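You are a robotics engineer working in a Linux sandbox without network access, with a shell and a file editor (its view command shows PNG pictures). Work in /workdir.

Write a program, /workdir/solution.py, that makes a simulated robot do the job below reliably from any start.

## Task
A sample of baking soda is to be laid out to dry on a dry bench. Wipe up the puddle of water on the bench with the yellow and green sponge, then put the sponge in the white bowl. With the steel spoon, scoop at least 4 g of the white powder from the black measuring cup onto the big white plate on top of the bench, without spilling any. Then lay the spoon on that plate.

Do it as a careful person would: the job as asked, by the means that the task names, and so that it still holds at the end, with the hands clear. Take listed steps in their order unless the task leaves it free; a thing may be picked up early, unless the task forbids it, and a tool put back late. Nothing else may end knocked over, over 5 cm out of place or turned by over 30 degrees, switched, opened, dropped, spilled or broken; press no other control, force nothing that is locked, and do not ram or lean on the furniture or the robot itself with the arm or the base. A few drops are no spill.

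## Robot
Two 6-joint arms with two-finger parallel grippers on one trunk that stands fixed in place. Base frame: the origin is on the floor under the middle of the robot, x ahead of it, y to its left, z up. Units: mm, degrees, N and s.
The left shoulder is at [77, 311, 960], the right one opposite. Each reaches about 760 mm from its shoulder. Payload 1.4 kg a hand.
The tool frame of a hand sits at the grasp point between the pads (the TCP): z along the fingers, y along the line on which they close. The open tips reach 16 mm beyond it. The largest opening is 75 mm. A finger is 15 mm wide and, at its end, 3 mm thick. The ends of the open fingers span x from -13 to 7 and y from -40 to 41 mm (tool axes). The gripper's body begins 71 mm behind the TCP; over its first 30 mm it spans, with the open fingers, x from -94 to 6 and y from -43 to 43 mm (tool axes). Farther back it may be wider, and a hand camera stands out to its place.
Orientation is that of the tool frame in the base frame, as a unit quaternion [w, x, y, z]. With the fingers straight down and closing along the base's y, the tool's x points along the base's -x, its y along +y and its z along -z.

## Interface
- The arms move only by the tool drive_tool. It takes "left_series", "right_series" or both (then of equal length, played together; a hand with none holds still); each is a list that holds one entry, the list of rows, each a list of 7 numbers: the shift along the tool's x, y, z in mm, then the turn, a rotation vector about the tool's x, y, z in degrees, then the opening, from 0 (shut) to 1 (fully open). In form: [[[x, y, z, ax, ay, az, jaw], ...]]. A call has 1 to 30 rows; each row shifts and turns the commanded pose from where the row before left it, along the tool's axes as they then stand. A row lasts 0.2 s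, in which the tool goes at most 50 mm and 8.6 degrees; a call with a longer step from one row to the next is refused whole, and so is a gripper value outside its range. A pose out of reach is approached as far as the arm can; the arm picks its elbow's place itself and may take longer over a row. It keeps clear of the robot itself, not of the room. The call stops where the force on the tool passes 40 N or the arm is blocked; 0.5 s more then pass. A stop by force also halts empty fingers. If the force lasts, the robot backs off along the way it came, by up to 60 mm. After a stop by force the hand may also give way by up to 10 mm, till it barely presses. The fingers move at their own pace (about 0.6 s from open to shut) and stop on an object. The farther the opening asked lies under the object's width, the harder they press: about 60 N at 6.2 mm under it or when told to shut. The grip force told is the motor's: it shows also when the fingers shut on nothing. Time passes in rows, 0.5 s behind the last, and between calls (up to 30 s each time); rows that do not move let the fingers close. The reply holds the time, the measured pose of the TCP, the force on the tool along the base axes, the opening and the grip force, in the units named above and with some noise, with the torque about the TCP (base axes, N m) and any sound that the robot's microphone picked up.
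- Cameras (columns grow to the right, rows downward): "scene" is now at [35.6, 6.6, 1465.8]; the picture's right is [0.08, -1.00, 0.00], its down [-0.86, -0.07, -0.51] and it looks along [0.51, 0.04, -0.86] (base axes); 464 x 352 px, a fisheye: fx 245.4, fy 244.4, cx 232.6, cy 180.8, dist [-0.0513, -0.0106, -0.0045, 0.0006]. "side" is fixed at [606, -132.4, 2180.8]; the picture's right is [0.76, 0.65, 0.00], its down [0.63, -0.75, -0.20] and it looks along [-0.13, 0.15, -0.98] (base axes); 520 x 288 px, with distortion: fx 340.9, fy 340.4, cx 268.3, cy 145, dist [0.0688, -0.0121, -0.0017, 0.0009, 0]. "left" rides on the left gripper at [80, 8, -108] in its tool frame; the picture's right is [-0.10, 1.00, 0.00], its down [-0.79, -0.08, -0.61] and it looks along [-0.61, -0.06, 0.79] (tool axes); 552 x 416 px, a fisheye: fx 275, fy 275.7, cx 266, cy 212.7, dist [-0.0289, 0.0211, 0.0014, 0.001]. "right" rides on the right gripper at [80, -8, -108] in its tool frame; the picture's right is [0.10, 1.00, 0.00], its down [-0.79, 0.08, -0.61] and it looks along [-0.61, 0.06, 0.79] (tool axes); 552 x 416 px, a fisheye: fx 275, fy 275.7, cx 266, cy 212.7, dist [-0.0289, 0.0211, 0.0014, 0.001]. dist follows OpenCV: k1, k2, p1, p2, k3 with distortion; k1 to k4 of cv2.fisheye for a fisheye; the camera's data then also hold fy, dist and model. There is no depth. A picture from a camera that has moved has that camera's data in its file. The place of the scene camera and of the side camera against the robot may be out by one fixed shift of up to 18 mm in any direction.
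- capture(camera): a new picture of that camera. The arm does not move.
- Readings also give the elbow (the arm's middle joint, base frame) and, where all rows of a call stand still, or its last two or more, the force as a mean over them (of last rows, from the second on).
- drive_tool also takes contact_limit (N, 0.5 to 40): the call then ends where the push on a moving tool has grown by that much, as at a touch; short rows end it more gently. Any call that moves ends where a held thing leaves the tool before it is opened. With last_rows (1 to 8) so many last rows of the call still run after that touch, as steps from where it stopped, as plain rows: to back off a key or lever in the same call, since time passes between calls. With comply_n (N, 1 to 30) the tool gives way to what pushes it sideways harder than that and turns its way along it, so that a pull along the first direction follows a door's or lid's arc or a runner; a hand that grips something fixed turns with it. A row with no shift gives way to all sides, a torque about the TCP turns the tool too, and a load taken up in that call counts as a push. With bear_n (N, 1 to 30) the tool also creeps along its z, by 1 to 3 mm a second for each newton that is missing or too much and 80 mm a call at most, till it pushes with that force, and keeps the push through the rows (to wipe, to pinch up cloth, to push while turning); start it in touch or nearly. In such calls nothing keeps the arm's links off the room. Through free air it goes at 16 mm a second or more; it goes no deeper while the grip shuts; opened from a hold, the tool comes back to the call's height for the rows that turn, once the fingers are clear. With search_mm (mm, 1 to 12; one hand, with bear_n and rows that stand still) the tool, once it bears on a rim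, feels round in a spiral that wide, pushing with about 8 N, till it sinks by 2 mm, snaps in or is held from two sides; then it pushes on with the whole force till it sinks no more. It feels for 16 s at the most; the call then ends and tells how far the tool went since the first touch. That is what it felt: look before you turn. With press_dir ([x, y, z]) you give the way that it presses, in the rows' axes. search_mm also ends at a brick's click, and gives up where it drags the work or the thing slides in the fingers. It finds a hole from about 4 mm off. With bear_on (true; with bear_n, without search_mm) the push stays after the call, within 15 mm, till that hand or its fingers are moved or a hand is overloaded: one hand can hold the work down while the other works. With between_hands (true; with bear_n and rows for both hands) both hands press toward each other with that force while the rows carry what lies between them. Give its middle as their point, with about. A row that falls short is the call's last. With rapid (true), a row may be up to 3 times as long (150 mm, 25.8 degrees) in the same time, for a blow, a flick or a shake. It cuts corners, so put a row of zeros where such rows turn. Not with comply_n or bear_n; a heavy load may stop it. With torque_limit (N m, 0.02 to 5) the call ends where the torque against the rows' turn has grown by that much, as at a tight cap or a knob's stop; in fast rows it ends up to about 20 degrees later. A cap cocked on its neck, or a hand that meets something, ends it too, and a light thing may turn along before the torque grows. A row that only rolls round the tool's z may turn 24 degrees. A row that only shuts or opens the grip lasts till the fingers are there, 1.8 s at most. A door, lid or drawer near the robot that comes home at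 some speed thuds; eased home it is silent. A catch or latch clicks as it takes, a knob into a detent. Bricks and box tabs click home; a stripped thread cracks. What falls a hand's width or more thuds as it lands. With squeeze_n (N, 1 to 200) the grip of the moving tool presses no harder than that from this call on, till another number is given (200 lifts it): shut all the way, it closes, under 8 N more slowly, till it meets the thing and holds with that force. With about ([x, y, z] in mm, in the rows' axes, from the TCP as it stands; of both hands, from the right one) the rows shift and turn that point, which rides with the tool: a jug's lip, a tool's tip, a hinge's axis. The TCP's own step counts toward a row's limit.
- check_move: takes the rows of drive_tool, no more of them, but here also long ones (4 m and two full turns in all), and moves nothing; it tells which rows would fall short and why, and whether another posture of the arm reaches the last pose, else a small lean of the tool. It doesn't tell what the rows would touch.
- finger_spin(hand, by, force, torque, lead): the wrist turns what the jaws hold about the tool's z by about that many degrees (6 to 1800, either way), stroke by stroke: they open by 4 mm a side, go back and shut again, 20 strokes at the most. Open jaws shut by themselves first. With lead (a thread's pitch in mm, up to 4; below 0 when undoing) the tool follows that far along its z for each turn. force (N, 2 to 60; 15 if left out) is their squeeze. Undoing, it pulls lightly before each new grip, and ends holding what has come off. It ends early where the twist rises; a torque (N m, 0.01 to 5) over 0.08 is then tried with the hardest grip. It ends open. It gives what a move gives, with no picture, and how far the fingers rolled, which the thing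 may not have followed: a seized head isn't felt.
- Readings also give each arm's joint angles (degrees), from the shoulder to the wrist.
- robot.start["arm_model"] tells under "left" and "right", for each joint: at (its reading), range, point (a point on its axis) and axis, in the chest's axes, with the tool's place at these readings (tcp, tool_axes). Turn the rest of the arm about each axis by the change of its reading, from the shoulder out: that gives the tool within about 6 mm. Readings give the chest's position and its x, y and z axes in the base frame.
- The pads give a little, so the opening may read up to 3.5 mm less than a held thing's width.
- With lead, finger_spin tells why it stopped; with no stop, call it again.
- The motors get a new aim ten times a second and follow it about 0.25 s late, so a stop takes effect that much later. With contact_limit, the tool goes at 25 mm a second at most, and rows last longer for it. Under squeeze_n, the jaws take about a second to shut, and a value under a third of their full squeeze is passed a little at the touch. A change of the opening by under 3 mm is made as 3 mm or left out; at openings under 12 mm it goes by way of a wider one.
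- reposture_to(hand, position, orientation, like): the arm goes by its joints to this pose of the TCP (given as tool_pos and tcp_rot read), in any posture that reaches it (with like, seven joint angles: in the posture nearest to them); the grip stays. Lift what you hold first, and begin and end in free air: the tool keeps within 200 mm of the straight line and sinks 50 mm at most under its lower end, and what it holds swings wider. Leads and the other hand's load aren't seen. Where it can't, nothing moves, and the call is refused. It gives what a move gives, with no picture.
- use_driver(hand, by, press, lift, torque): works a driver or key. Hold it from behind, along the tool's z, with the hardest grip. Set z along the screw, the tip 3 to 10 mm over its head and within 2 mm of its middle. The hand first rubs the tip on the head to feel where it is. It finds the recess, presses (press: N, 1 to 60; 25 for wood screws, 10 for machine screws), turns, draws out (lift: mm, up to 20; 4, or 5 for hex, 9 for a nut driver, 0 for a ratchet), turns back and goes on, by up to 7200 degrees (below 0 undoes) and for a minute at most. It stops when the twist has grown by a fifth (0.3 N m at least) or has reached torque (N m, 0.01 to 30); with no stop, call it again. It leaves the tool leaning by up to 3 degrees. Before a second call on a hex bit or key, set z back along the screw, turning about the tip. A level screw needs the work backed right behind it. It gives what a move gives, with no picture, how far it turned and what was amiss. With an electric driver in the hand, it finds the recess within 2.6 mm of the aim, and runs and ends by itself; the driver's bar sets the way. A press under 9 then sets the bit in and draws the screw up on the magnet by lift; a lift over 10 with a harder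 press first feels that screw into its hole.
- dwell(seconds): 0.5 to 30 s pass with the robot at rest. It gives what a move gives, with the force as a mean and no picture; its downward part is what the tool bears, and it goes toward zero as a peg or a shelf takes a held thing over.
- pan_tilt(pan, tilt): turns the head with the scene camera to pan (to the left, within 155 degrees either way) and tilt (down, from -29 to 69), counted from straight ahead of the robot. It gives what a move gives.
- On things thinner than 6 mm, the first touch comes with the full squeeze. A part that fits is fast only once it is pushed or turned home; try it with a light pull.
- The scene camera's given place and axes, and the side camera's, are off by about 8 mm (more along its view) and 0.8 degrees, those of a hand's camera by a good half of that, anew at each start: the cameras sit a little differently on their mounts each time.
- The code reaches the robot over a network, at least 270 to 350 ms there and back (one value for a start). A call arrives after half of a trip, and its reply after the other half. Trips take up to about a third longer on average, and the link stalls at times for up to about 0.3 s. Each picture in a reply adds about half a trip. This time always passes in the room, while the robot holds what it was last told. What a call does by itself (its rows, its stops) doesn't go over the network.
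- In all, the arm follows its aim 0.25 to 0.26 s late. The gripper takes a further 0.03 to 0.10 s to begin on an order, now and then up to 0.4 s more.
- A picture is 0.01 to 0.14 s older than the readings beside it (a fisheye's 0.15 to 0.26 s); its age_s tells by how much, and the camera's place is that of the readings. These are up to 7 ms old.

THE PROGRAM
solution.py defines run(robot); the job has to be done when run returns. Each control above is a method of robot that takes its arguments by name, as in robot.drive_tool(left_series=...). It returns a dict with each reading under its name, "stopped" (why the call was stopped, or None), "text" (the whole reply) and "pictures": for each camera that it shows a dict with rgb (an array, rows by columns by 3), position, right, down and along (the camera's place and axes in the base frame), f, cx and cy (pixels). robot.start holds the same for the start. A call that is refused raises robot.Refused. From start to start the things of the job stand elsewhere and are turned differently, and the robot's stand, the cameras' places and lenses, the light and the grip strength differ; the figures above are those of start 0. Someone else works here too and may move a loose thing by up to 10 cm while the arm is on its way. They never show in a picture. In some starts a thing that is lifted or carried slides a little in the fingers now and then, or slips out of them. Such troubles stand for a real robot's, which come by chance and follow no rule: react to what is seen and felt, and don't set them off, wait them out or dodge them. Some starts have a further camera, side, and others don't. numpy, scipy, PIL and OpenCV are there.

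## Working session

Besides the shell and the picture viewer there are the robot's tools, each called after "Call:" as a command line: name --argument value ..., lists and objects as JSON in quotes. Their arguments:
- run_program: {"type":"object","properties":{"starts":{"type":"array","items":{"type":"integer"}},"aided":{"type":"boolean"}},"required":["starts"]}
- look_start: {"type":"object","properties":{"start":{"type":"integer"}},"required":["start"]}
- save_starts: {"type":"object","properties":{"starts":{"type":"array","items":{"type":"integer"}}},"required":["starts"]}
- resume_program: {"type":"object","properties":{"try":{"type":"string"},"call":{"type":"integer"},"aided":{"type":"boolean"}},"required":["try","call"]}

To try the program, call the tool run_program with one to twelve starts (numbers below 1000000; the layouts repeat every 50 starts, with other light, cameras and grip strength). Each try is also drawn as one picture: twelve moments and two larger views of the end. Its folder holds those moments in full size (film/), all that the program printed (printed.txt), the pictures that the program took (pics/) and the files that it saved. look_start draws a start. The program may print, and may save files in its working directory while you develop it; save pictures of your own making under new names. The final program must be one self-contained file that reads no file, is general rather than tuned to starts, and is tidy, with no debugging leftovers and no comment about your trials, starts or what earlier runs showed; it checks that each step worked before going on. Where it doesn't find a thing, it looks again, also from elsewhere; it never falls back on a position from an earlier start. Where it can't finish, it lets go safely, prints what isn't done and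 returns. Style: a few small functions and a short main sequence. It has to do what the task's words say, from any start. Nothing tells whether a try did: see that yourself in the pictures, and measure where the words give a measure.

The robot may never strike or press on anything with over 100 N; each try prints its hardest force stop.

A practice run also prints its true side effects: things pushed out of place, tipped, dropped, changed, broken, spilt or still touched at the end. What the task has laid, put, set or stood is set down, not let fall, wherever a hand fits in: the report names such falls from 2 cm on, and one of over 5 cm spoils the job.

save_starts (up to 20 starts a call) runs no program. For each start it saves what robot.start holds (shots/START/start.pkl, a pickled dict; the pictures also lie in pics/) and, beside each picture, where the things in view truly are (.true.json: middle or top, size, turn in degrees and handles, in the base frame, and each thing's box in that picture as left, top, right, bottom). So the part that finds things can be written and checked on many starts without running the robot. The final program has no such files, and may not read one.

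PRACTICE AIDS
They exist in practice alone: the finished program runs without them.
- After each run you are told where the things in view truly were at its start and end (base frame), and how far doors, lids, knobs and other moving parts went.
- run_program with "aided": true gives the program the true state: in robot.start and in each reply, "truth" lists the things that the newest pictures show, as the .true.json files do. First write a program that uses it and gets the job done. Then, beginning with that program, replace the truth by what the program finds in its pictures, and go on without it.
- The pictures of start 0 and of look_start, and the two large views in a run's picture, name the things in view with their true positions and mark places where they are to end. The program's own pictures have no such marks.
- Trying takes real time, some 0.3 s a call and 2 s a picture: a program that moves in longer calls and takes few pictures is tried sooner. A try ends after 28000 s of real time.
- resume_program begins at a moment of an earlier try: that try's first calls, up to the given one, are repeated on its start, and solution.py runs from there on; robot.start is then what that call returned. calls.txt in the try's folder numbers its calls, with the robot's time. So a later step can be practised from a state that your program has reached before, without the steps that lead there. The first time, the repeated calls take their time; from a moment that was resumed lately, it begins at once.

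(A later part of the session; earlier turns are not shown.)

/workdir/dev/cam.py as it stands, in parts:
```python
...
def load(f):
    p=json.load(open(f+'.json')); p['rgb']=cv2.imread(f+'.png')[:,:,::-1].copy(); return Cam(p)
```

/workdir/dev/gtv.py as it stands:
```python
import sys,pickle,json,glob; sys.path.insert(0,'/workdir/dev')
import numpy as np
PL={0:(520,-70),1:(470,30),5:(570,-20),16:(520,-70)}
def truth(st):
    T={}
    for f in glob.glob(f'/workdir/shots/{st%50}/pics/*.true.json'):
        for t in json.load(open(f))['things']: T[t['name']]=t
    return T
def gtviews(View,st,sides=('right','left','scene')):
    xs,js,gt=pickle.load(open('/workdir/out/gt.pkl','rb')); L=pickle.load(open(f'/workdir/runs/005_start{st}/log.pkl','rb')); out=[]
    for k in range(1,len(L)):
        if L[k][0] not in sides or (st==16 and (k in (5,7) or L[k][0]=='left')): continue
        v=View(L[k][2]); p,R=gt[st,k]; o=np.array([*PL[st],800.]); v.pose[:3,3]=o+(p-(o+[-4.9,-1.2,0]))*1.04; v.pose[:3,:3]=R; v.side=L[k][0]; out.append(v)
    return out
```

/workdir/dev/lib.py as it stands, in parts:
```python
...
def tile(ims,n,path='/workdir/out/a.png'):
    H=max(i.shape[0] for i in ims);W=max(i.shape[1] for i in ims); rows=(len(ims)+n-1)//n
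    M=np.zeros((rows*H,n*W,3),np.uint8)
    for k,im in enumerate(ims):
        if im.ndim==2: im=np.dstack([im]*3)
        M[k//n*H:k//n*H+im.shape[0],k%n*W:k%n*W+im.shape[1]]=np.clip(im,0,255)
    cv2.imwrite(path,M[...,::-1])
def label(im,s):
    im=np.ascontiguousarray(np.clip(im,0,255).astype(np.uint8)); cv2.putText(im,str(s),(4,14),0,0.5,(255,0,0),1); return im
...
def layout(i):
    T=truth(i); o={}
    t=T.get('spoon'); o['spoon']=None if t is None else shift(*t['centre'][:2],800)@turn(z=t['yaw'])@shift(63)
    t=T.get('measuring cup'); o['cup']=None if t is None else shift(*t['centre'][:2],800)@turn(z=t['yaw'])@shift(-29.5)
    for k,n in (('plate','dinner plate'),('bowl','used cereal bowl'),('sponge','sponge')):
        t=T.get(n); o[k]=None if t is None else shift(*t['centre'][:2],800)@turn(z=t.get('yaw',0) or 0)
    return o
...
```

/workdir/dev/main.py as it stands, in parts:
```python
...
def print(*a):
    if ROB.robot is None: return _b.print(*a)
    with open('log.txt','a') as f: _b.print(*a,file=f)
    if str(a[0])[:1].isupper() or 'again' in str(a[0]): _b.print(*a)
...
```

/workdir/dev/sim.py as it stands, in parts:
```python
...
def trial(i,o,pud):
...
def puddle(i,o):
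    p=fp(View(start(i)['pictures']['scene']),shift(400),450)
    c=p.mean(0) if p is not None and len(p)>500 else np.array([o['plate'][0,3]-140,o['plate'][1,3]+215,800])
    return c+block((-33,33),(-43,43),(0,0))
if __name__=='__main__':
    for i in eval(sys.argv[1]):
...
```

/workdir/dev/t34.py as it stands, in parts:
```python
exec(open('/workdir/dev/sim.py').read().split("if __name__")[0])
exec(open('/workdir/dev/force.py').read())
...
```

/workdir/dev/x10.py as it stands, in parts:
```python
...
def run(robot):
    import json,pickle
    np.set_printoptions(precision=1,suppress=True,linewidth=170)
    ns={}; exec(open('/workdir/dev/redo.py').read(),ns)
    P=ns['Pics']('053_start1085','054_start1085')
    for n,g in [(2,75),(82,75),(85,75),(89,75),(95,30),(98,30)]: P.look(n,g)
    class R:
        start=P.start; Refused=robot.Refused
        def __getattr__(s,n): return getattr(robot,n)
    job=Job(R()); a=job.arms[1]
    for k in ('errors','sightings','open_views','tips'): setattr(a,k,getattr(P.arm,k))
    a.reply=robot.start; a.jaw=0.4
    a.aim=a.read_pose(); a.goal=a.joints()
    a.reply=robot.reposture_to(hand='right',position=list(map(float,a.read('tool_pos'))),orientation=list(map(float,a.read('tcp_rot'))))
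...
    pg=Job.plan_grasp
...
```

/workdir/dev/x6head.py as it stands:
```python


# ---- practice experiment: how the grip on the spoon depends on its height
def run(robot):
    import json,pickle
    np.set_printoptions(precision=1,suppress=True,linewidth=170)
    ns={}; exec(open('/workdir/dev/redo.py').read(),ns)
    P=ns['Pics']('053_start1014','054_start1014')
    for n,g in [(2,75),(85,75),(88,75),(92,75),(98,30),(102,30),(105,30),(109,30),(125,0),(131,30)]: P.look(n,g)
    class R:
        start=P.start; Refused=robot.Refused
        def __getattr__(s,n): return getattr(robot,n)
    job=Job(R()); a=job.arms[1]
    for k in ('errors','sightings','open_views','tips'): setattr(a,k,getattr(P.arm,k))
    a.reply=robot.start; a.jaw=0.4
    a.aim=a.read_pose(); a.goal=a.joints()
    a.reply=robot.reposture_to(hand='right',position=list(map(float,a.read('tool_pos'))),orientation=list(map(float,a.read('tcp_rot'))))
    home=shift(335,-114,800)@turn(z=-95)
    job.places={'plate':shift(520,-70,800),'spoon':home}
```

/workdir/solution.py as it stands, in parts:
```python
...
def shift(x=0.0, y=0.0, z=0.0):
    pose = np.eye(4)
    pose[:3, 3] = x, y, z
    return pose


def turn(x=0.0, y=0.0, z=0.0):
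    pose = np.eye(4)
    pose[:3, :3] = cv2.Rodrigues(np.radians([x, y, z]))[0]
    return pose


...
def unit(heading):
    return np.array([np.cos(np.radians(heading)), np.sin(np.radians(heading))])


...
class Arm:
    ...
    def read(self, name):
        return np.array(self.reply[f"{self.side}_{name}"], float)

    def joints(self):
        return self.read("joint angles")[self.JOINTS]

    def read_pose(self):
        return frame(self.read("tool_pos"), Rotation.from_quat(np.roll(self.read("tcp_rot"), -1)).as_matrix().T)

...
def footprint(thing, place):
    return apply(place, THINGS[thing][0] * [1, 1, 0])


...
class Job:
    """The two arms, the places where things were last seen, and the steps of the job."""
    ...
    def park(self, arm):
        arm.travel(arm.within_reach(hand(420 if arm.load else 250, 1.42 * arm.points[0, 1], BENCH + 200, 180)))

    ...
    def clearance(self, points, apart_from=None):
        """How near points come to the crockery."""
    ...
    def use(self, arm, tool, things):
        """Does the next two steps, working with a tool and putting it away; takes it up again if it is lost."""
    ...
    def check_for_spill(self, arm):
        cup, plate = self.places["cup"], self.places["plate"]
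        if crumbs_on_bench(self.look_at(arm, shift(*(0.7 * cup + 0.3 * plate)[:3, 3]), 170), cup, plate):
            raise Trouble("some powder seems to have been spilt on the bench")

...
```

Call:
resume_program --try "053_start1014" --call 101

```text
start 1014: the program ran to its end; ended at 1196 s after 425 calls; force stops 0; side effects: none; picture: runs/059_start1014/film.png
truly, at the start (base frame, mm): sponge middle [491.0, 254.0, 816.0]; used cereal bowl middle [670.0, 130.0, 834.0], turned -90.0 degrees; spoon middle [330.0, -150.0, 809.0], turned -90.0 degrees; measuring cup middle [500.0, -333.0, 828.0], turned -148.0 degrees; dinner plate middle [520.0, -70.0, 812.0], turned -90.0 degrees; cutlery basket middle [446.0, 746.0, 833.0], turned 0.0 degrees; left bench drawer middle [490.0, 132.0, 674.0], slid to 0.0 (shut 0.0, open 420.0)
truly, at the end (base frame, mm): sponge middle [676.0, 127.0, 841.0]; used cereal bowl middle [670.0, 130.0, 834.0], turned -90.0 degrees; spoon middle [357.0, -240.0, 809.0], turned -100.0 degrees; measuring cup middle [500.0, -333.0, 828.0], turned -148.0 degrees; dinner plate middle [520.0, -70.0, 812.0], turned -90.0 degrees; right bench drawer middle [490.0, -513.0, 674.0], slid to 0.0 (shut 0.0, open 420.0); cutlery basket middle [446.0, 746.0, 833.0], turned 0.0 degrees; left bench drawer middle [490.0, 132.0, 674.0], slid to 0.0 (shut 0.0, open 420.0)
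truly, parts that move: left bench drawer slides from 0 (shut) to 420 (open) mm: 0 at the start, 0 to 0 on the way, 0 at the end; right bench drawer slides from 0 (shut) to 420 (open) mm: 0 at the start, 0 to 0 on the way, 0 at the end
   roll 12.7 0.93 gap 7.4
hitch the spoon lay tipped to one side [ 341.5 -116.8] -96
   roll -0.1 1.0 gap 7.8
put back tipped 14 [ 348.8 -225.8]
   roll -12.3 0.83 gap 7.8
hitch the spoon lay tipped to one side [ 356.1 -222.9] -94
   roll -1.1 0.89 gap 8.3
put back tipped -14 [ 350.5 -269.4]
   roll -0.1 0.98 gap 7.8
put back tipped 16 [ 346.7 -288.3]
   roll -10.4 0.95 gap 8.1
hitch the spoon lay tipped to one side [ 355.5 -247.9] -97
   roll -0.3 0.95 gap 8.1
put back tipped -16 [ 349.2 -279.2]
   roll 14.6 0.95 gap 7.8
hitch the spoon lay tipped to one side [ 344.4 -279.7] -100
   roll 0.3 0.95 gap 7.8
put back tipped 14 [ 350.9 -292.3]
   roll -12.8 0.97 gap 7.6
hitch the spoon lay tipped to one side [ 353.6 -292.3] -97
   roll 0.4 0.99 gap 7.7
put back tipped -14 [ 348.5 -296.5]
   roll 13.2 0.95 gap 8.0
hitch the spoon lay tipped to one side [ 342.8 -293.8] -101
   roll 0.4 0.95 gap 8.0
put back tipped 18 [ 349.1 -298.1]
   roll -13.6 0.97 gap 7.7
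hitch the spoon lay tipped to one side [ 351.8 -298.6] -98
   roll 0.5 0.99 gap 8.0
put back tipped -18 [ 347.3 -299. ]
   roll -13.2 0.97 gap 7.6
hitch the spoon lay tipped to one side [ 351.1 -302.2] -98
   roll 0.1 0.98 gap 8.0
put back tipped 0 [ 346.8 -300.2]
```

```bash
cd /workdir && grep -n capture runs/053_start1085/calls.txt | cut -d: -f2 | tr '\n' ';'; python3 - <<'E'
head=open('/workdir/dev/x6head.py').read()
head=head.replace("'053_start1014','054_start1014'","'053_start1085','054_start1085'").replace("[(2,75),(85,75),(88,75),(92,75),(98,30),(102,30),(105,30),(109,30),(125,0),(131,30)]","[(2,75),(82,75),(85,75),(89,75),(95,30),(98,30)]")
head=head[:head.index("    home=")]
open('/workdir/dev/x10.py','w').write(head+'''    job.places={'plate':shift(570,30,800),'cup':shift(521,-217,800)@turn(z=-12),'bowl':shift(686,261,800),'spoon':shift(373,31,800)@turn(z=-92)}
    job.to_do=job.to_do[2:]; job.arms[0].reply=robot.start; job.arms[0].aim=job.arms[0].read_pose(); job.arms[0].goal=job.arms[0].joints()
    pg=Job.plan_grasp
    def plan_grasp(s,arm,t):
        r=pg(s,arm,t); print('  grasp',s.places[t][:2,3],round(np.degrees(np.arcsin(r[1][2,0])))); return r
    Job.plan_grasp=plan_grasp
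    job.use(a,'spoon',[]); job.check_for_spill(a); job.park(a)
''')
E
cat parts/[1-4]*.py dev/x10.py > solution.py && python3 -m py_compile solution.py
cat > dev/simmove.py <<'E'
exec(open('/workdir/dev/sim.py').read().split("if __name__")[0])
thing=sys.argv[1]; rng=np.random.default_rng(int(sys.argv[3]))
_pb,_dc=Job.put_back,Job.draw_clear
def put_back(s,arm):
    t=arm.load; _pb(s,arm); o[t]=s.places[t]
def draw_clear(s,arm,t): _dc(s,arm,t); o[t]=s.places[t]
Job.put_back,Job.draw_clear=put_back,draw_clear
for i in eval(sys.argv[2]):
    o=layout(i); pud=puddle(i,o); J=Job.__new__(Job); edge=o['spoon'][0,3]-60
    for _ in range(50):
        d=rng.uniform(55,100)*unit(rng.uniform(*eval(os.environ.get('DIR','0,360')))); p=shift(*d)@o[thing]; J.places={**o,thing:p}
        ok=J.clearance(footprint(thing,p),thing)>2 and all(J.clearance(footprint(t,p if t==thing else o[t]))>2 for t in ('spoon','sponge')) and footprint(thing,p)[:,0].min()>edge and footprint(thing,p)[:,0].max()<o['plate'][0,3]+215
        if ok: break
    else: continue
    o[thing]=p; r=trial(i,o,pud); w={k:v for k,v in r[2].items() if v<4}
    if r[1] or w or r[0]!='ok': print(thing,i,d.round(),p[:2,3].round(),r[0],[m[13:50] for m in r[1]],w,flush=True)
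print(thing,'done')
E
(OMP_NUM_THREADS=1 OPENBLAS_NUM_THREADS=1 WERR=2 DIR=50,130 nohup python3 dev/simmove.py spoon "range(50)" 1 > out/sm1.txt 2>&1 &)
```

```text
1 0.2 s capture;2 0.9 s capture;8 12.6 s capture;11 20.5 s capture;14 26.0 s capture;17 31.4 s capture;20 37.2 s capture;24 44.2 s capture;33 63.5 s capture;44 99.9 s capture;47 105.9 s capture;56 123.0 s capture;61 137.1 s capture;64 142.4 s capture;67 147.8 s capture;72 160.0 s capture;75 166.8 s capture;85 196.6 s capture;88 204.6 s capture;
```

Call:
resume_program --try "053_start1085" --call 75

```text
start 1085: the program ran to its end; ended at 421 s after 87 calls; force stops 0; side effects: none; picture: runs/060_start1085/film.png
truly, at the start (base frame, mm): sponge middle [567.0, 415.0, 816.0]; used cereal bowl middle [686.0, 261.0, 834.0], turned 6.0 degrees; spoon middle [384.0, 35.0, 809.0], turned -93.0 degrees; measuring cup middle [549.0, -222.0, 828.0], turned -12.0 degrees; dinner plate middle [570.0, 30.0, 812.0], turned -90.0 degrees
truly, at the end (base frame, mm): sponge middle [692.0, 260.0, 841.0]; used cereal bowl middle [686.0, 261.0, 834.0], turned 6.0 degrees; spoon middle [535.0, -4.0, 822.0], turned 98.0 degrees; measuring cup middle [549.0, -222.0, 828.0], turned -12.0 degrees; dinner plate middle [570.0, 30.0, 812.0], turned -90.0 degrees; used mug middle [450.0, -618.0, 847.0], turned -90.0 degrees; right bench drawer middle [540.0, -413.0, 674.0], slid to 0.0 (shut 0.0, open 420.0)
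truly, parts that move: right bench drawer slides from 0 (shut) to 420 (open) mm: 0 at the start, 0 to 0 on the way, 0 at the end; left bench drawer slides from 0 (shut) to 420 (open) mm: 0 at the start, 0 to 0 on the way, 0 at the end; spray bottle trigger turns from 0 (shut) to 20 (open) degrees: -0 at the start, -0 to -0 on the way, -0 at the end; kitchen scale tare button slides from 0 (shut) to 2 (open) mm: -0 at the start, -0 to -0 on the way, -0 at the end
  grasp [376.2  27.8] -25
  grasp [373.2  32.9] -25
Trying again, as the spoon was held so that it could not be taken to the plate.
  grasp [ 386.5 -174.3] 20
  grasp [ 385.9 -172. ] 20
About 14 g of powder are on the plate.
```

```bash
cd /workdir && cat out/sm1.txt
```

```text
spoon 13 [40. 67.] [422. -27.] ok [' as the spoon lay where it could not '] {'tiproll': -5}
spoon 18 [27. 77.] [370. -72.] ok [] {'held pick_up': 0}
spoon 22 [35. 53.] [375. -87.] ok [] {'held pick_up': 2}
spoon 24 [43. 52.] [ 423. -111.] ok [' as the spoon lay where it could not '] {}
spoon 26 [28. 88.] [370. -74.] ok [' as the spoon lay where it could not '] {}
spoon 29 [10. 95.] [405. -47.] ok [] {'tiproll': 0}
spoon 30 [29. 79.] [413. -32.] ok [' as the spoon lay where it could not '] {'tiproll': 0}
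spoon 31 [ 7. 66.] [404. -17.] ok [' as the spoon lay where it could not '] {}
spoon 35 [20. 89.] [401.  61.] ok [' as the spoon was held so that it cou'] {}
spoon 38 [37. 55.] [364. -94.] ok [' as the spoon lay where it could not '] {}
spoon 43 [14. 74.] [368. -15.] ok [] {'held pick_up': 1}
spoon done
```

```bash
cd /workdir && mkdir -p dev/parts_060 && cp parts/* dev/parts_060/ && cat parts/[1-4]*.py > solution.py && python3 -m py_compile solution.py && ls resume.json 2>&1; (OMP_NUM_THREADS=1 OPENBLAS_NUM_THREADS=1 WERR=2 nohup sh -c 'for t in cup plate bowl sponge spoon; do python3 dev/simmove.py $t "range(50)" 7; done' > out/sm2.txt 2>&1 &)
```

```text
ls: cannot access 'resume.json': No such file or directory
```

Call:
run_program --starts '[2004,2011,2017,2023,2029,2035,2042,2048,2056,2063,2071,2088]'

```text
start 2004: the program ran to its end; ended at 354 s after 132 calls; force stops 0; side effects: none; picture: runs/061_start2004/film.png
truly, at the start (base frame, mm): sponge middle [442.0, 296.0, 816.0]; used cereal bowl middle [620.0, 330.0, 834.0], turned 87.0 degrees; spoon middle [270.0, -73.0, 809.0], turned 106.0 degrees; measuring cup middle [459.0, -213.0, 828.0], turned -87.0 degrees; dinner plate middle [470.0, 30.0, 812.0], turned -90.0 degrees; left bench drawer middle [441.0, 232.0, 674.0], slid to 0.0 (shut 0.0, open 420.0)
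truly, at the end (base frame, mm): sponge middle [621.0, 330.0, 840.0]; used cereal bowl middle [620.0, 330.0, 834.0], turned 87.0 degrees; spoon middle [449.0, -16.0, 822.0], turned 121.0 degrees; measuring cup middle [459.0, -213.0, 828.0], turned -87.0 degrees; dinner plate middle [470.0, 30.0, 812.0], turned -90.0 degrees; used mug middle [350.0, -618.0, 847.0], turned -90.0 degrees; right bench drawer middle [440.0, -413.0, 674.0], slid to 0.0 (shut 0.0, open 420.0); left bench drawer middle [441.0, 232.0, 674.0], slid to 0.0 (shut 0.0, open 420.0)
truly, parts that move: left bench drawer slides from 0 (shut) to 420 (open) mm: 0 at the start, 0 to 0 on the way, 0 at the end; right bench drawer slides from 0 (shut) to 420 (open) mm: 0 at the start, 0 to 0 on the way, 0 at the end; spray bottle trigger turns from 0 (shut) to 20 (open) degrees: -0 at the start, -0 to -0 on the way, -0 at the end; kitchen scale tare button slides from 0 (shut) to 2 (open) mm: -0 at the start, -0 to -0 on the way, -0 at the end
About 11 g of powder are on the plate.
The job is done.

start 2011: the program ran to its end; ended at 328 s after 124 calls; force stops 0; side effects: none; picture: runs/061_start2011/film.png
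truly, at the start (base frame, mm): sponge middle [567.0, 197.0, 816.0]; used cereal bowl middle [720.0, 180.0, 834.0], turned -90.0 degrees; spoon middle [382.0, -205.0, 809.0], turned 98.0 degrees; measuring cup middle [527.0, -249.0, 828.0], turned -4.0 degrees; dinner plate middle [570.0, -20.0, 812.0], turned -90.0 degrees
truly, at the end (base frame, mm): sponge middle [728.0, 176.0, 843.0]; used cereal bowl middle [720.0, 180.0, 834.0], turned -90.0 degrees; spoon middle [536.0, -54.0, 822.0], turned 94.0 degrees; measuring cup middle [527.0, -249.0, 828.0], turned -4.0 degrees; dinner plate middle [570.0, -20.0, 812.0], turned -90.0 degrees; used mug middle [450.0, -668.0, 847.0], turned -90.0 degrees; right bench drawer middle [540.0, -463.0, 674.0], slid to 0.0 (shut 0.0, open 420.0)
truly, parts that move: right bench drawer slides from 0 (shut) to 420 (open) mm: 0 at the start, 0 to 0 on the way, 0 at the end; left bench drawer slides from 0 (shut) to 420 (open) mm: 0 at the start, 0 to 0 on the way, 0 at the end; spray bottle trigger turns from 0 (shut) to 20 (open) degrees: -0 at the start, -0 to -0 on the way, -0 at the end; kitchen scale tare button slides from 0 (shut) to 2 (open) mm: -0 at the start, -0 to -0 on the way, -0 at the end
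About 16 g of powder are on the plate.
The job is done.

start 2017: the program ran to its end; ended at 326 s after 122 calls; force stops 0; side effects: none; picture: runs/061_start2017/film.png
truly, at the start (base frame, mm): sponge middle [463.0, 288.0, 816.0]; used cereal bowl middle [628.0, 228.0, 834.0], turned 91.0 degrees; spoon middle [280.0, -100.0, 809.0], turned -90.0 degrees; measuring cup middle [430.0, -261.0, 828.0], turned -110.0 degrees; dinner plate middle [470.0, -20.0, 812.0], turned -90.0 degrees; cutlery basket middle [396.0, 796.0, 833.0], turned 0.0 degrees
truly, at the end (base frame, mm): sponge middle [630.0, 227.0, 841.0]; used cereal bowl middle [628.0, 228.0, 834.0], turned 91.0 degrees; spoon middle [449.0, -66.0, 822.0], turned 121.0 degrees; measuring cup middle [430.0, -261.0, 828.0], turned -110.0 degrees; dinner plate middle [470.0, -20.0, 812.0], turned -90.0 degrees; used mug middle [350.0, -668.0, 847.0], turned -90.0 degrees; right bench drawer middle [440.0, -463.0, 674.0], slid to 0.0 (shut 0.0, open 420.0); cutlery basket middle [396.0, 796.0, 833.0], turned 0.0 degrees
truly, parts that move: right bench drawer slides from 0 (shut) to 420 (open) mm: 0 at the start, 0 to 0 on the way, 0 at the end; left bench drawer slides from 0 (shut) to 420 (open) mm: 0 at the start, 0 to 0 on the way, 0 at the end; spray bottle trigger turns from 0 (shut) to 20 (open) degrees: -0 at the start, -0 to -0 on the way, -0 at the end; kitchen scale tare button slides from 0 (shut) to 2 (open) mm: -0 at the start, -0 to -0 on the way, -0 at the end
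About 13 g of powder are on the plate.
The job is done.

start 2023: the program ran to its end; ended at 337 s after 123 calls; force stops 0; side effects: none; picture: runs/061_start2023/film.png
truly, at the start (base frame, mm): sponge middle [568.0, 300.0, 816.0]; used cereal bowl middle [720.0, 180.0, 834.0], turned -90.0 degrees; spoon middle [371.0, -145.0, 809.0], turned -76.0 degrees; measuring cup middle [561.0, -259.0, 828.0], turned 153.0 degrees; dinner plate middle [570.0, -20.0, 812.0], turned -90.0 degrees
truly, at the end (base frame, mm): sponge middle [730.0, 177.0, 844.0]; used cereal bowl middle [720.0, 180.0, 834.0], turned -90.0 degrees; spoon middle [533.0, -51.0, 823.0], turned 95.0 degrees; measuring cup middle [561.0, -259.0, 828.0], turned 153.0 degrees; dinner plate middle [570.0, -20.0, 812.0], turned -90.0 degrees; used mug middle [450.0, -668.0, 847.0], turned -90.0 degrees; right bench drawer middle [540.0, -463.0, 674.0], slid to 0.0 (shut 0.0, open 420.0)
truly, parts that move: right bench drawer slides from 0 (shut) to 420 (open) mm: 0 at the start, 0 to 0 on the way, 0 at the end; left bench drawer slides from 0 (shut) to 420 (open) mm: 0 at the start, 0 to 0 on the way, 0 at the end; spray bottle trigger turns from 0 (shut) to 20 (open) degrees: -0 at the start, -0 to -0 on the way, -0 at the end; kitchen scale tare button slides from 0 (shut) to 2 (open) mm: -0 at the start, -0 to -0 on the way, -0 at the end
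About 10 g of powder are on the plate.
The job is done.

start 2029: the program ran to its end; ended at 334 s after 124 calls; force stops 0; side effects: none; picture: runs/061_start2029/film.png
truly, at the start (base frame, mm): sponge middle [551.0, 292.0, 816.0]; used cereal bowl middle [720.0, 230.0, 834.0], turned -90.0 degrees; spoon middle [378.0, -81.0, 809.0], turned -75.0 degrees; measuring cup middle [523.0, -241.0, 828.0], turned -97.0 degrees; dinner plate middle [570.0, 30.0, 812.0], turned -90.0 degrees
truly, at the end (base frame, mm): sponge middle [730.0, 229.0, 843.0]; used cereal bowl middle [720.0, 230.0, 834.0], turned -90.0 degrees; spoon middle [537.0, -13.0, 823.0], turned 99.0 degrees; measuring cup middle [523.0, -241.0, 828.0], turned -97.0 degrees; dinner plate middle [570.0, 30.0, 812.0], turned -90.0 degrees; used mug middle [450.0, -618.0, 847.0], turned -90.0 degrees; right bench drawer middle [540.0, -413.0, 674.0], slid to 0.0 (shut 0.0, open 420.0)
truly, parts that move: right bench drawer slides from 0 (shut) to 420 (open) mm: 0 at the start, 0 to 0 on the way, 0 at the end; left bench drawer slides from 0 (shut) to 420 (open) mm: 0 at the start, 0 to 0 on the way, 0 at the end; spray bottle trigger turns from 0 (shut) to 20 (open) degrees: -0 at the start, -0 to -0 on the way, -0 at the end; kitchen scale tare button slides from 0 (shut) to 2 (open) mm: -0 at the start, -0 to -0 on the way, -0 at the end
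About 14 g of powder are on the plate.
The job is done.

start 2035: the program ran to its end; ended at 329 s after 124 calls; force stops 0; side effects: none; picture: runs/061_start2035/film.png
truly, at the start (base frame, mm): sponge middle [567.0, 415.0, 816.0]; used cereal bowl middle [686.0, 261.0, 834.0], turned 6.0 degrees; spoon middle [384.0, 35.0, 809.0], turned -93.0 degrees; measuring cup middle [549.0, -222.0, 828.0], turned -12.0 degrees; dinner plate middle [570.0, 30.0, 812.0], turned -90.0 degrees
truly, at the end (base frame, mm): sponge middle [691.0, 260.0, 841.0]; used cereal bowl middle [686.0, 261.0, 834.0], turned 6.0 degrees; spoon middle [537.0, -1.0, 822.0], turned 97.0 degrees; measuring cup middle [548.0, -221.0, 828.0], turned -12.0 degrees; dinner plate middle [570.0, 30.0, 812.0], turned -90.0 degrees; used mug middle [450.0, -618.0, 847.0], turned -90.0 degrees; right bench drawer middle [540.0, -413.0, 674.0], slid to 0.0 (shut 0.0, open 420.0)
truly, parts that move: right bench drawer slides from 0 (shut) to 420 (open) mm: 0 at the start, 0 to 0 on the way, 0 at the end; left bench drawer slides from 0 (shut) to 420 (open) mm: 0 at the start, 0 to 0 on the way, 0 at the end; spray bottle trigger turns from 0 (shut) to 20 (open) degrees: -0 at the start, -0 to -0 on the way, -0 at the end; detergent flap release slides from 0 (shut) to 3 (open) mm: -0 at the start, -0 to -0 on the way, -0 at the end; kitchen scale tare button slides from 0 (shut) to 2 (open) mm: -0 at the start, -0 to -0 on the way, -0 at the end
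About 17 g of powder are on the plate.
The job is done.

start 2042: the program ran to its end; ended at 313 s after 122 calls; force stops 0; side effects: none; picture: runs/061_start2042/film.png
truly, at the start (base frame, mm): sponge middle [450.0, 203.0, 816.0]; used cereal bowl middle [624.0, 154.0, 834.0], turned -178.0 degrees; spoon middle [280.0, -150.0, 809.0], turned -90.0 degrees; measuring cup middle [381.0, -314.0, 828.0], turned -9.0 degrees; dinner plate middle [470.0, -70.0, 812.0], turned -90.0 degrees; cutlery basket middle [396.0, 746.0, 833.0], turned 0.0 degrees; left bench drawer middle [440.0, 132.0, 674.0], slid to 0.0 (shut 0.0, open 420.0)
truly, at the end (base frame, mm): sponge middle [627.0, 153.0, 841.0]; used cereal bowl middle [624.0, 154.0, 834.0], turned -178.0 degrees; spoon middle [446.0, -115.0, 822.0], turned 117.0 degrees; measuring cup middle [381.0, -314.0, 828.0], turned -9.0 degrees; dinner plate middle [470.0, -70.0, 812.0], turned -90.0 degrees; used mug middle [350.0, -718.0, 847.0], turned -90.0 degrees; right bench drawer middle [440.0, -513.0, 674.0], slid to 0.0 (shut 0.0, open 420.0); cutlery basket middle [396.0, 746.0, 833.0], turned 0.0 degrees
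truly, parts that move: left bench drawer slides from 0 (shut) to 420 (open) mm: 0 at the start, 0 to 0 on the way, 0 at the end; right bench drawer slides from 0 (shut) to 420 (open) mm: 0 at the start, 0 to 0 on the way, 0 at the end; spray bottle trigger turns from 0 (shut) to 20 (open) degrees: -0 at the start, -0 to -0 on the way, -0 at the end; kitchen scale tare button slides from 0 (shut) to 2 (open) mm: -0 at the start, -0 to -0 on the way, -0 at the end
About 11 g of powder are on the plate.
The job is done.

start 2048: the program ran to its end; ended at 334 s after 124 calls; force stops 0; side effects: none; picture: runs/061_start2048/film.png
truly, at the start (base frame, mm): sponge middle [500.0, 364.0, 816.0]; used cereal bowl middle [670.0, 180.0, 834.0], turned -90.0 degrees; spoon middle [330.0, -100.0, 809.0], turned -90.0 degrees; measuring cup middle [468.0, -281.0, 828.0], turned -17.0 degrees; dinner plate middle [520.0, -20.0, 812.0], turned -90.0 degrees; left bench drawer middle [491.0, 182.0, 674.0], slid to 0.0 (shut 0.0, open 420.0)
truly, at the end (base frame, mm): sponge middle [674.0, 178.0, 841.0]; used cereal bowl middle [670.0, 180.0, 834.0], turned -90.0 degrees; spoon middle [491.0, -62.0, 822.0], turned 112.0 degrees; measuring cup middle [468.0, -281.0, 828.0], turned -17.0 degrees; dinner plate middle [520.0, -20.0, 812.0], turned -90.0 degrees; used mug middle [400.0, -668.0, 847.0], turned -90.0 degrees; right bench drawer middle [490.0, -463.0, 674.0], slid to 0.0 (shut 0.0, open 420.0)
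truly, parts that move: left bench drawer slides from 0 (shut) to 420 (open) mm: 0 at the start, 0 to 0 on the way, 0 at the end; right bench drawer slides from 0 (shut) to 420 (open) mm: 0 at the start, 0 to 0 on the way, 0 at the end; spray bottle trigger turns from 0 (shut) to 20 (open) degrees: -0 at the start, -0 to -0 on the way, -0 at the end; detergent flap release slides from 0 (shut) to 3 (open) mm: -0 at the start, -0 to -0 on the way, -0 at the end; kitchen scale tare button slides from 0 (shut) to 2 (open) mm: -0 at the start, -0 to -0 on the way, -0 at the end
About 8 g of powder are on the plate.
The job is done.

start 2056: the program ran to its end; ended at 325 s after 122 calls; force stops 0; side effects: none; picture: runs/061_start2056/film.png
truly, at the start (base frame, mm): sponge middle [498.0, 353.0, 816.0]; used cereal bowl middle [676.0, 263.0, 834.0], turned -180.0 degrees; spoon middle [334.0, -87.0, 809.0], turned -103.0 degrees; measuring cup middle [506.0, -224.0, 828.0], turned -54.0 degrees; dinner plate middle [520.0, 30.0, 812.0], turned -90.0 degrees
truly, at the end (base frame, mm): sponge middle [682.0, 261.0, 841.0]; used cereal bowl middle [676.0, 263.0, 834.0], turned -180.0 degrees; spoon middle [484.0, -6.0, 822.0], turned 102.0 degrees; measuring cup middle [506.0, -224.0, 828.0], turned -54.0 degrees; dinner plate middle [520.0, 30.0, 812.0], turned -90.0 degrees; used mug middle [400.0, -618.0, 847.0], turned -90.0 degrees; right bench drawer middle [490.0, -413.0, 674.0], slid to 0.0 (shut 0.0, open 420.0)
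truly, parts that move: right bench drawer slides from 0 (shut) to 420 (open) mm: 0 at the start, 0 to 0 on the way, 0 at the end; left bench drawer slides from 0 (shut) to 420 (open) mm: 0 at the start, 0 to 0 on the way, 0 at the end; spray bottle trigger turns from 0 (shut) to 20 (open) degrees: -0 at the start, -0 to -0 on the way, -0 at the end; kitchen scale tare button slides from 0 (shut) to 2 (open) mm: -0 at the start, -0 to -0 on the way, -0 at the end
About 10 g of powder are on the plate.
The job is done.

start 2063: the program ran to its end; ended at 405 s after 157 calls; force stops 0; side effects: none; picture: runs/061_start2063/film.png
truly, at the start (base frame, mm): sponge middle [532.0, 288.0, 816.0]; used cereal bowl middle [698.0, 275.0, 834.0], turned -10.0 degrees; spoon middle [377.0, -31.0, 809.0], turned -85.0 degrees; measuring cup middle [593.0, -188.0, 828.0], turned 22.0 degrees; dinner plate middle [570.0, 30.0, 812.0], turned -90.0 degrees
truly, at the end (base frame, mm): sponge middle [706.0, 273.0, 842.0]; used cereal bowl middle [698.0, 275.0, 834.0], turned -10.0 degrees; spoon middle [522.0, 1.0, 823.0], turned 92.0 degrees; measuring cup middle [593.0, -188.0, 828.0], turned 22.0 degrees; dinner plate middle [570.0, 30.0, 812.0], turned -90.0 degrees; used mug middle [450.0, -618.0, 847.0], turned -90.0 degrees; right bench drawer middle [540.0, -413.0, 674.0], slid to 0.0 (shut 0.0, open 420.0)
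truly, parts that move: right bench drawer slides from 0 (shut) to 420 (open) mm: 0 at the start, 0 to 0 on the way, 0 at the end; left bench drawer slides from 0 (shut) to 420 (open) mm: 0 at the start, 0 to 0 on the way, 0 at the end; spray bottle trigger turns from 0 (shut) to 20 (open) degrees: -0 at the start, -0 to -0 on the way, -0 at the end; kitchen scale tare button slides from 0 (shut) to 2 (open) mm: -0 at the start, -0 to -0 on the way, -0 at the end
Trying again, as the spoon lay tipped to one side.
About 13 g of powder are on the plate.
The job is done.

start 2071: the program ran to its end; ended at 399 s after 154 calls; force stops 0; side effects: none; picture: runs/061_start2071/film.png
truly, at the start (base frame, mm): sponge middle [446.0, 301.0, 816.0]; used cereal bowl middle [607.0, 236.0, 834.0], turned -83.0 degrees; spoon middle [270.0, -150.0, 809.0], turned 102.0 degrees; measuring cup middle [469.0, -282.0, 828.0], turned -88.0 degrees; dinner plate middle [470.0, -20.0, 812.0], turned -90.0 degrees; cutlery basket middle [396.0, 796.0, 833.0], turned 0.0 degrees
truly, at the end (base frame, mm): sponge middle [609.0, 234.0, 841.0]; used cereal bowl middle [607.0, 236.0, 834.0], turned -83.0 degrees; spoon middle [451.0, -68.0, 823.0], turned 121.0 degrees; measuring cup middle [469.0, -282.0, 828.0], turned -88.0 degrees; dinner plate middle [470.0, -20.0, 812.0], turned -90.0 degrees; used mug middle [350.0, -668.0, 847.0], turned -90.0 degrees; right bench drawer middle [440.0, -463.0, 674.0], slid to 0.0 (shut 0.0, open 420.0)
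truly, parts that move: right bench drawer slides from 0 (shut) to 420 (open) mm: 0 at the start, 0 to 0 on the way, 0 at the end; left bench drawer slides from 0 (shut) to 420 (open) mm: 0 at the start, 0 to 0 on the way, 0 at the end; spray bottle trigger turns from 0 (shut) to 20 (open) degrees: -0 at the start, -0 to -0 on the way, -0 at the end; kitchen scale tare button slides from 0 (shut) to 2 (open) mm: -0 at the start, -0 to -0 on the way, -0 at the end
Trying again, as the spoon lay tipped to one side.
About 8 g of powder are on the plate.
The job is done.

start 2088: the program ran to its end; ended at 337 s after 127 calls; force stops 0; side effects: none; picture: runs/061_start2088/film.png
truly, at the start (base frame, mm): sponge middle [510.0, 263.0, 816.0]; used cereal bowl middle [670.0, 180.0, 834.0], turned -90.0 degrees; spoon middle [336.0, -87.0, 809.0], turned -99.0 degrees; measuring cup middle [442.0, -281.0, 828.0], turned -58.0 degrees; dinner plate middle [520.0, -20.0, 812.0], turned -90.0 degrees; cutlery basket middle [446.0, 796.0, 833.0], turned 0.0 degrees
truly, at the end (base frame, mm): sponge middle [683.0, 245.0, 842.0]; used cereal bowl middle [676.0, 247.0, 834.0], turned -90.0 degrees; spoon middle [484.0, -57.0, 822.0], turned 103.0 degrees; measuring cup middle [442.0, -281.0, 828.0], turned -58.0 degrees; dinner plate middle [520.0, -20.0, 812.0], turned -90.0 degrees; used mug middle [400.0, -668.0, 847.0], turned -90.0 degrees; right bench drawer middle [490.0, -463.0, 674.0], slid to 0.0 (shut 0.0, open 420.0)
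truly, parts that move: right bench drawer slides from 0 (shut) to 420 (open) mm: 0 at the start, 0 to 0 on the way, 0 at the end; left bench drawer slides from 0 (shut) to 420 (open) mm: 0 at the start, 0 to 0 on the way, 0 at the end; spray bottle trigger turns from 0 (shut) to 20 (open) degrees: -0 at the start, -0 to -0 on the way, -0 at the end; kitchen scale tare button slides from 0 (shut) to 2 (open) mm: -0 at the start, -0 to -0 on the way, -0 at the end
About 15 g of powder are on the plate.
The job is done.
```

```bash
cd /workdir && cat out/sm2.txt | cut -c1-170; ls runs/061_start2004/film; cat > dev/verify.py <<'E'
exec(open('/workdir/dev/lib.py').read())
def pic(f):
    p=json.load(open(f[:-3]+'json')); p['rgb']=cv2.imread(f)[...,::-1]; return p
A=[];B=[]
for d in sorted(glob.glob(f'/workdir/runs/{sys.argv[1]}_*')):
    n=d.split('start')[-1]; R=sorted(glob.glob(d+'/pics/*_right.png')); L=sorted(glob.glob(d+'/pics/*_left.png'))
    A.append(label(pic(R[-1])['rgb'][20:270,90:520],n))
    after=pic(L[-3]); at=np.array(after['position'])[:2]
    early=[pic(f) for f in L[2:7]]; before=min(early,key=lambda p: np.linalg.norm(np.array(p['position'])[:2]-at))
    row=[before['rgb'][20:230,150:400],after['rgb'][0:210,150:400],pic(L[-1])['rgb'][20:230,170:380]]
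    B.append(label(cv2.resize(np.hstack(row),None,fx=.8,fy=.8,interpolation=cv2.INTER_AREA),n))
tile(A,4); tile(B,3,'/workdir/out/b.png')
E
python3 dev/verify.py 061
```

```text
cup 20 [-49. -80.] [ 326. -363.] ok [' as the spoon lay where it could not '] {}
cup 35 [ 75. -48.] [ 595. -264.] ok [] {'tiproll': -5}
cup 43 [-92.  33.] [ 399. -204.] ok [' as the spoon lay where it could not '] {}
cup 47 [-53.  25.] [ 347. -210.] ok [' as the spoon lay where it could not '] {}
cup done
plate 6 [ 5. 75.] [525. 105.] ok [] {'tiproll': 3}
plate 12 [-53.  78.] [517.  58.] ok [' as the spoon lay where it could not '] {}
plate 13 [ 56. -25.] [626.   5.] ok [] {'handle spoon_powder': 3, 'tiproll': -4}
plate 16 [-42.  48.] [478. -22.] ok [' as the spoon lay where it could not '] {}
plate 29 [-58. -26.] [512.   4.] ok [' as the spoon lay where it could not '] {}
plate 33 [78. 20.] [598.  50.] ok [] {'tiproll': -4}
plate 35 [  6. -60.] [576. -30.] ok [] {'tiproll': 0}
plate 44 [-57.  -7.] [413. -27.] ok [' as the spoon lay where it could not '] {}
plate done
bowl 1 [-56.  -5.] [564. 225.] ok [] {'held pick_up': 3, 'held wipel': 3}
bowl 2 [-44.  37.] [576. 217.] ok [] {'held pick_up': 0, 'held wipel': 1}
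bowl 8 [-42.  48.] [578. 228.] ok [] {'held pick_up': 1, 'held wipel': 2}
bowl 10 [-92.  33.] [610. 323.] ok [] {'held pick_up': 2, 'held wipel': 2}
bowl 15 [-44.  41.] [626. 271.] ok [] {'held pick_up': 0, 'held wipel': 0}
bowl 16 [-25.  77.] [645. 207.] ok [] {'held pick_up': 3}
bowl 19 [-23.  52.] [597. 182.] ok [] {'held pick_up': 2, 'held wipel': 3}
bowl 32 [-48. -58.] [624. 207.] ok [] {'held pick_up': 3, 'held wipel': 3}
bowl 35 [20. 87.] [706. 348.] ok [] {'tiproll': -5}
bowl 41 [-66.  56.] [654. 236.] ok [] {'held pick_up': 0, 'held wipel': 0}
bowl done
sponge 1 [ 48. -49.] [485. 209.] ok [' as the sponge lay where it could not'] {}
sponge 35 [  1. -69.] [568. 346.] ok [] {'tiproll': -5}
sponge 37 [40. 39.] [544. 279.] ok [] {'held pick_up': 2, 'held wipel': 2}
sponge 43 [ 56. -25.] [515. 290.] ok [] {'held pick_up': 1, 'held wipel': 1}
sponge done
spoon 1 [ 48. -49.] [ 341. -129.] ok [' as the spoon was held so that it cou'] {}
spoon 11 [41. 56.] [414. -86.] ok [] {'tiproll': 0}
spoon 12 [ 5. 75.] [ 409. -106.] ok [' as the spoon lay where it could not '] {}
spoon 13 [21. 96.] [404.   2.] ok [] {'handle spoon_powder': -2, 'tiproll': -5}
spoon 17 [34. 72.] [314. -91.] ok [' as the spoon lay where it could not '] {}
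spoon 22 [ 56. -25.] [ 396. -165.] ok [' as the spoon lay where it could not '] {}
spoon 28 [ 23. -62.] [ 308. -202.] ok [' as the spoon was held so that it cou'] {}
spoon 29 [61. 20.] [ 455. -122.] ok [' as the spoon lay where it could not '] {}
spoon 30 [ 56. -33.] [ 440. -144.] ok [' as the spoon lay where it could not '] {}
spoon 34 [31. 90.] [343. -33.] ok [] {'pick_up': 2}
spoon 35 [ 30. -87.] [ 411. -115.] ok [' as the spoon was held so that it cou'] {'pick_up': 3}
spoon 37 [ 74. -59.] [ 393. -186.] ok [' as the spoon was held so that it cou'] {'pick_up': 3, 'set_down': 1}
spoon 46 [ 34. -60.] [ 364. -273.] ok [] {'held pick_up': 1}
spoon 47 [ 56. -50.] [ 340. -125.] ok [' as the spoon lay where it could not '] {}
spoon done
00_0s.png
01_14s.png
02_33s.png
03_63s.png
04_84s.png
05_100s.png
06_121s.png
07_150s.png
08_187s.png
09_247s.png
10_303s.png
11_354s.png
```

View /workdir/out/a.png

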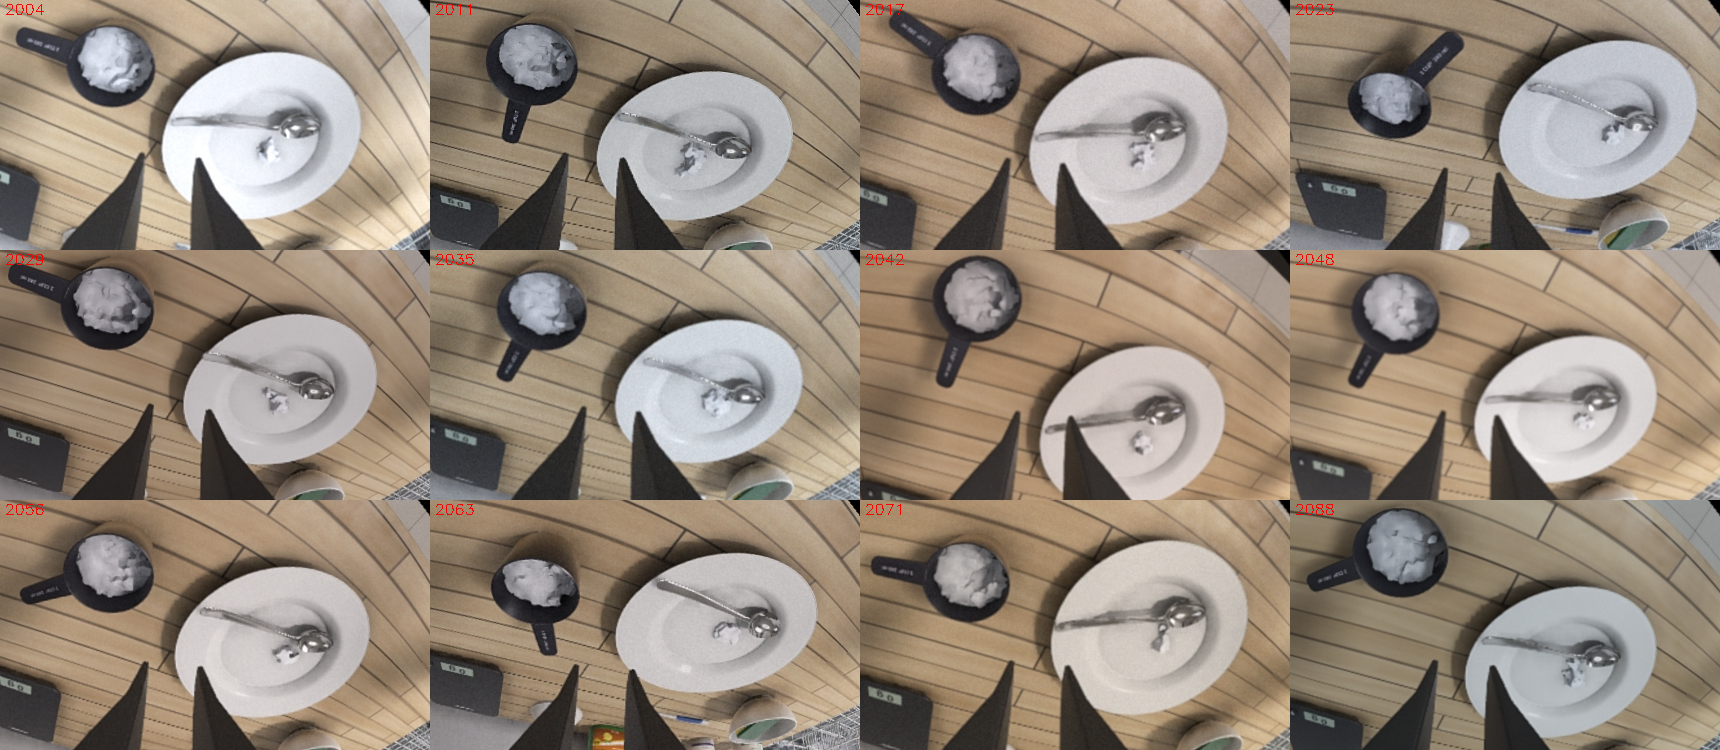

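View /workdir/out/b.png

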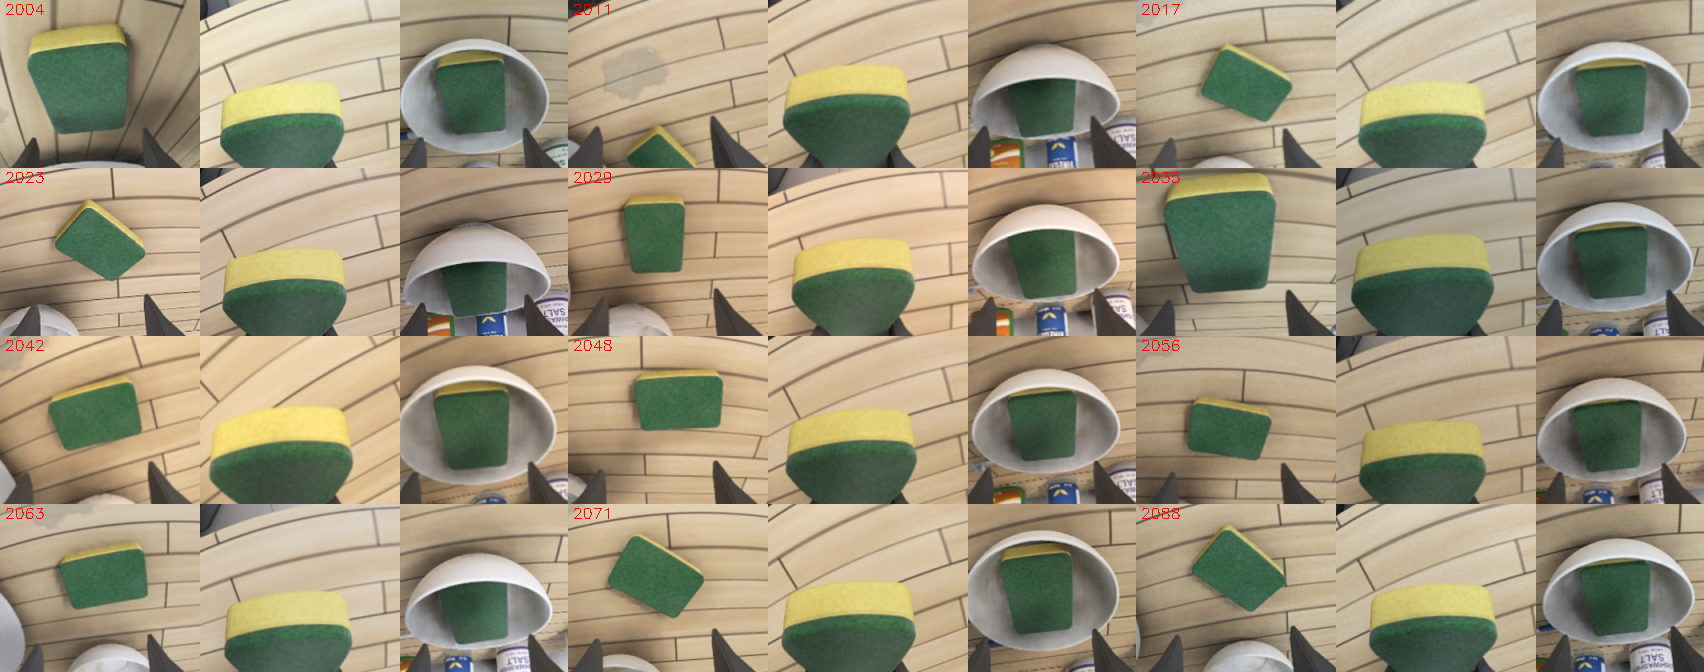

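```bash
cd /workdir && python3 - <<'E'
s=open('dev/verify.py').read()
a=s.index("    after=pic"); b=s.index("tile(A,4)")
s=s[:a]+'''    Ps=[pic(f) for f in L]; k=max(i for i in range(1,len(Ps)-1) if np.linalg.norm(np.subtract(Ps[i]['position'],Ps[i-1]['position']))<25 and np.dot(Ps[i]['along'],Ps[i-1]['along'])>.99 and Ps[i]['position'][0]<480)
    B.append(label(cv2.resize(np.hstack([Ps[k-1]['rgb'][:250,:400],Ps[k]['rgb'][:250,:400]]),None,fx=.7,fy=.7,interpolation=cv2.INTER_AREA),n))
'''+s[b:]
open('dev/verify.py','w').write(s)
E
python3 dev/verify.py 061
```

```text
(no output)
```

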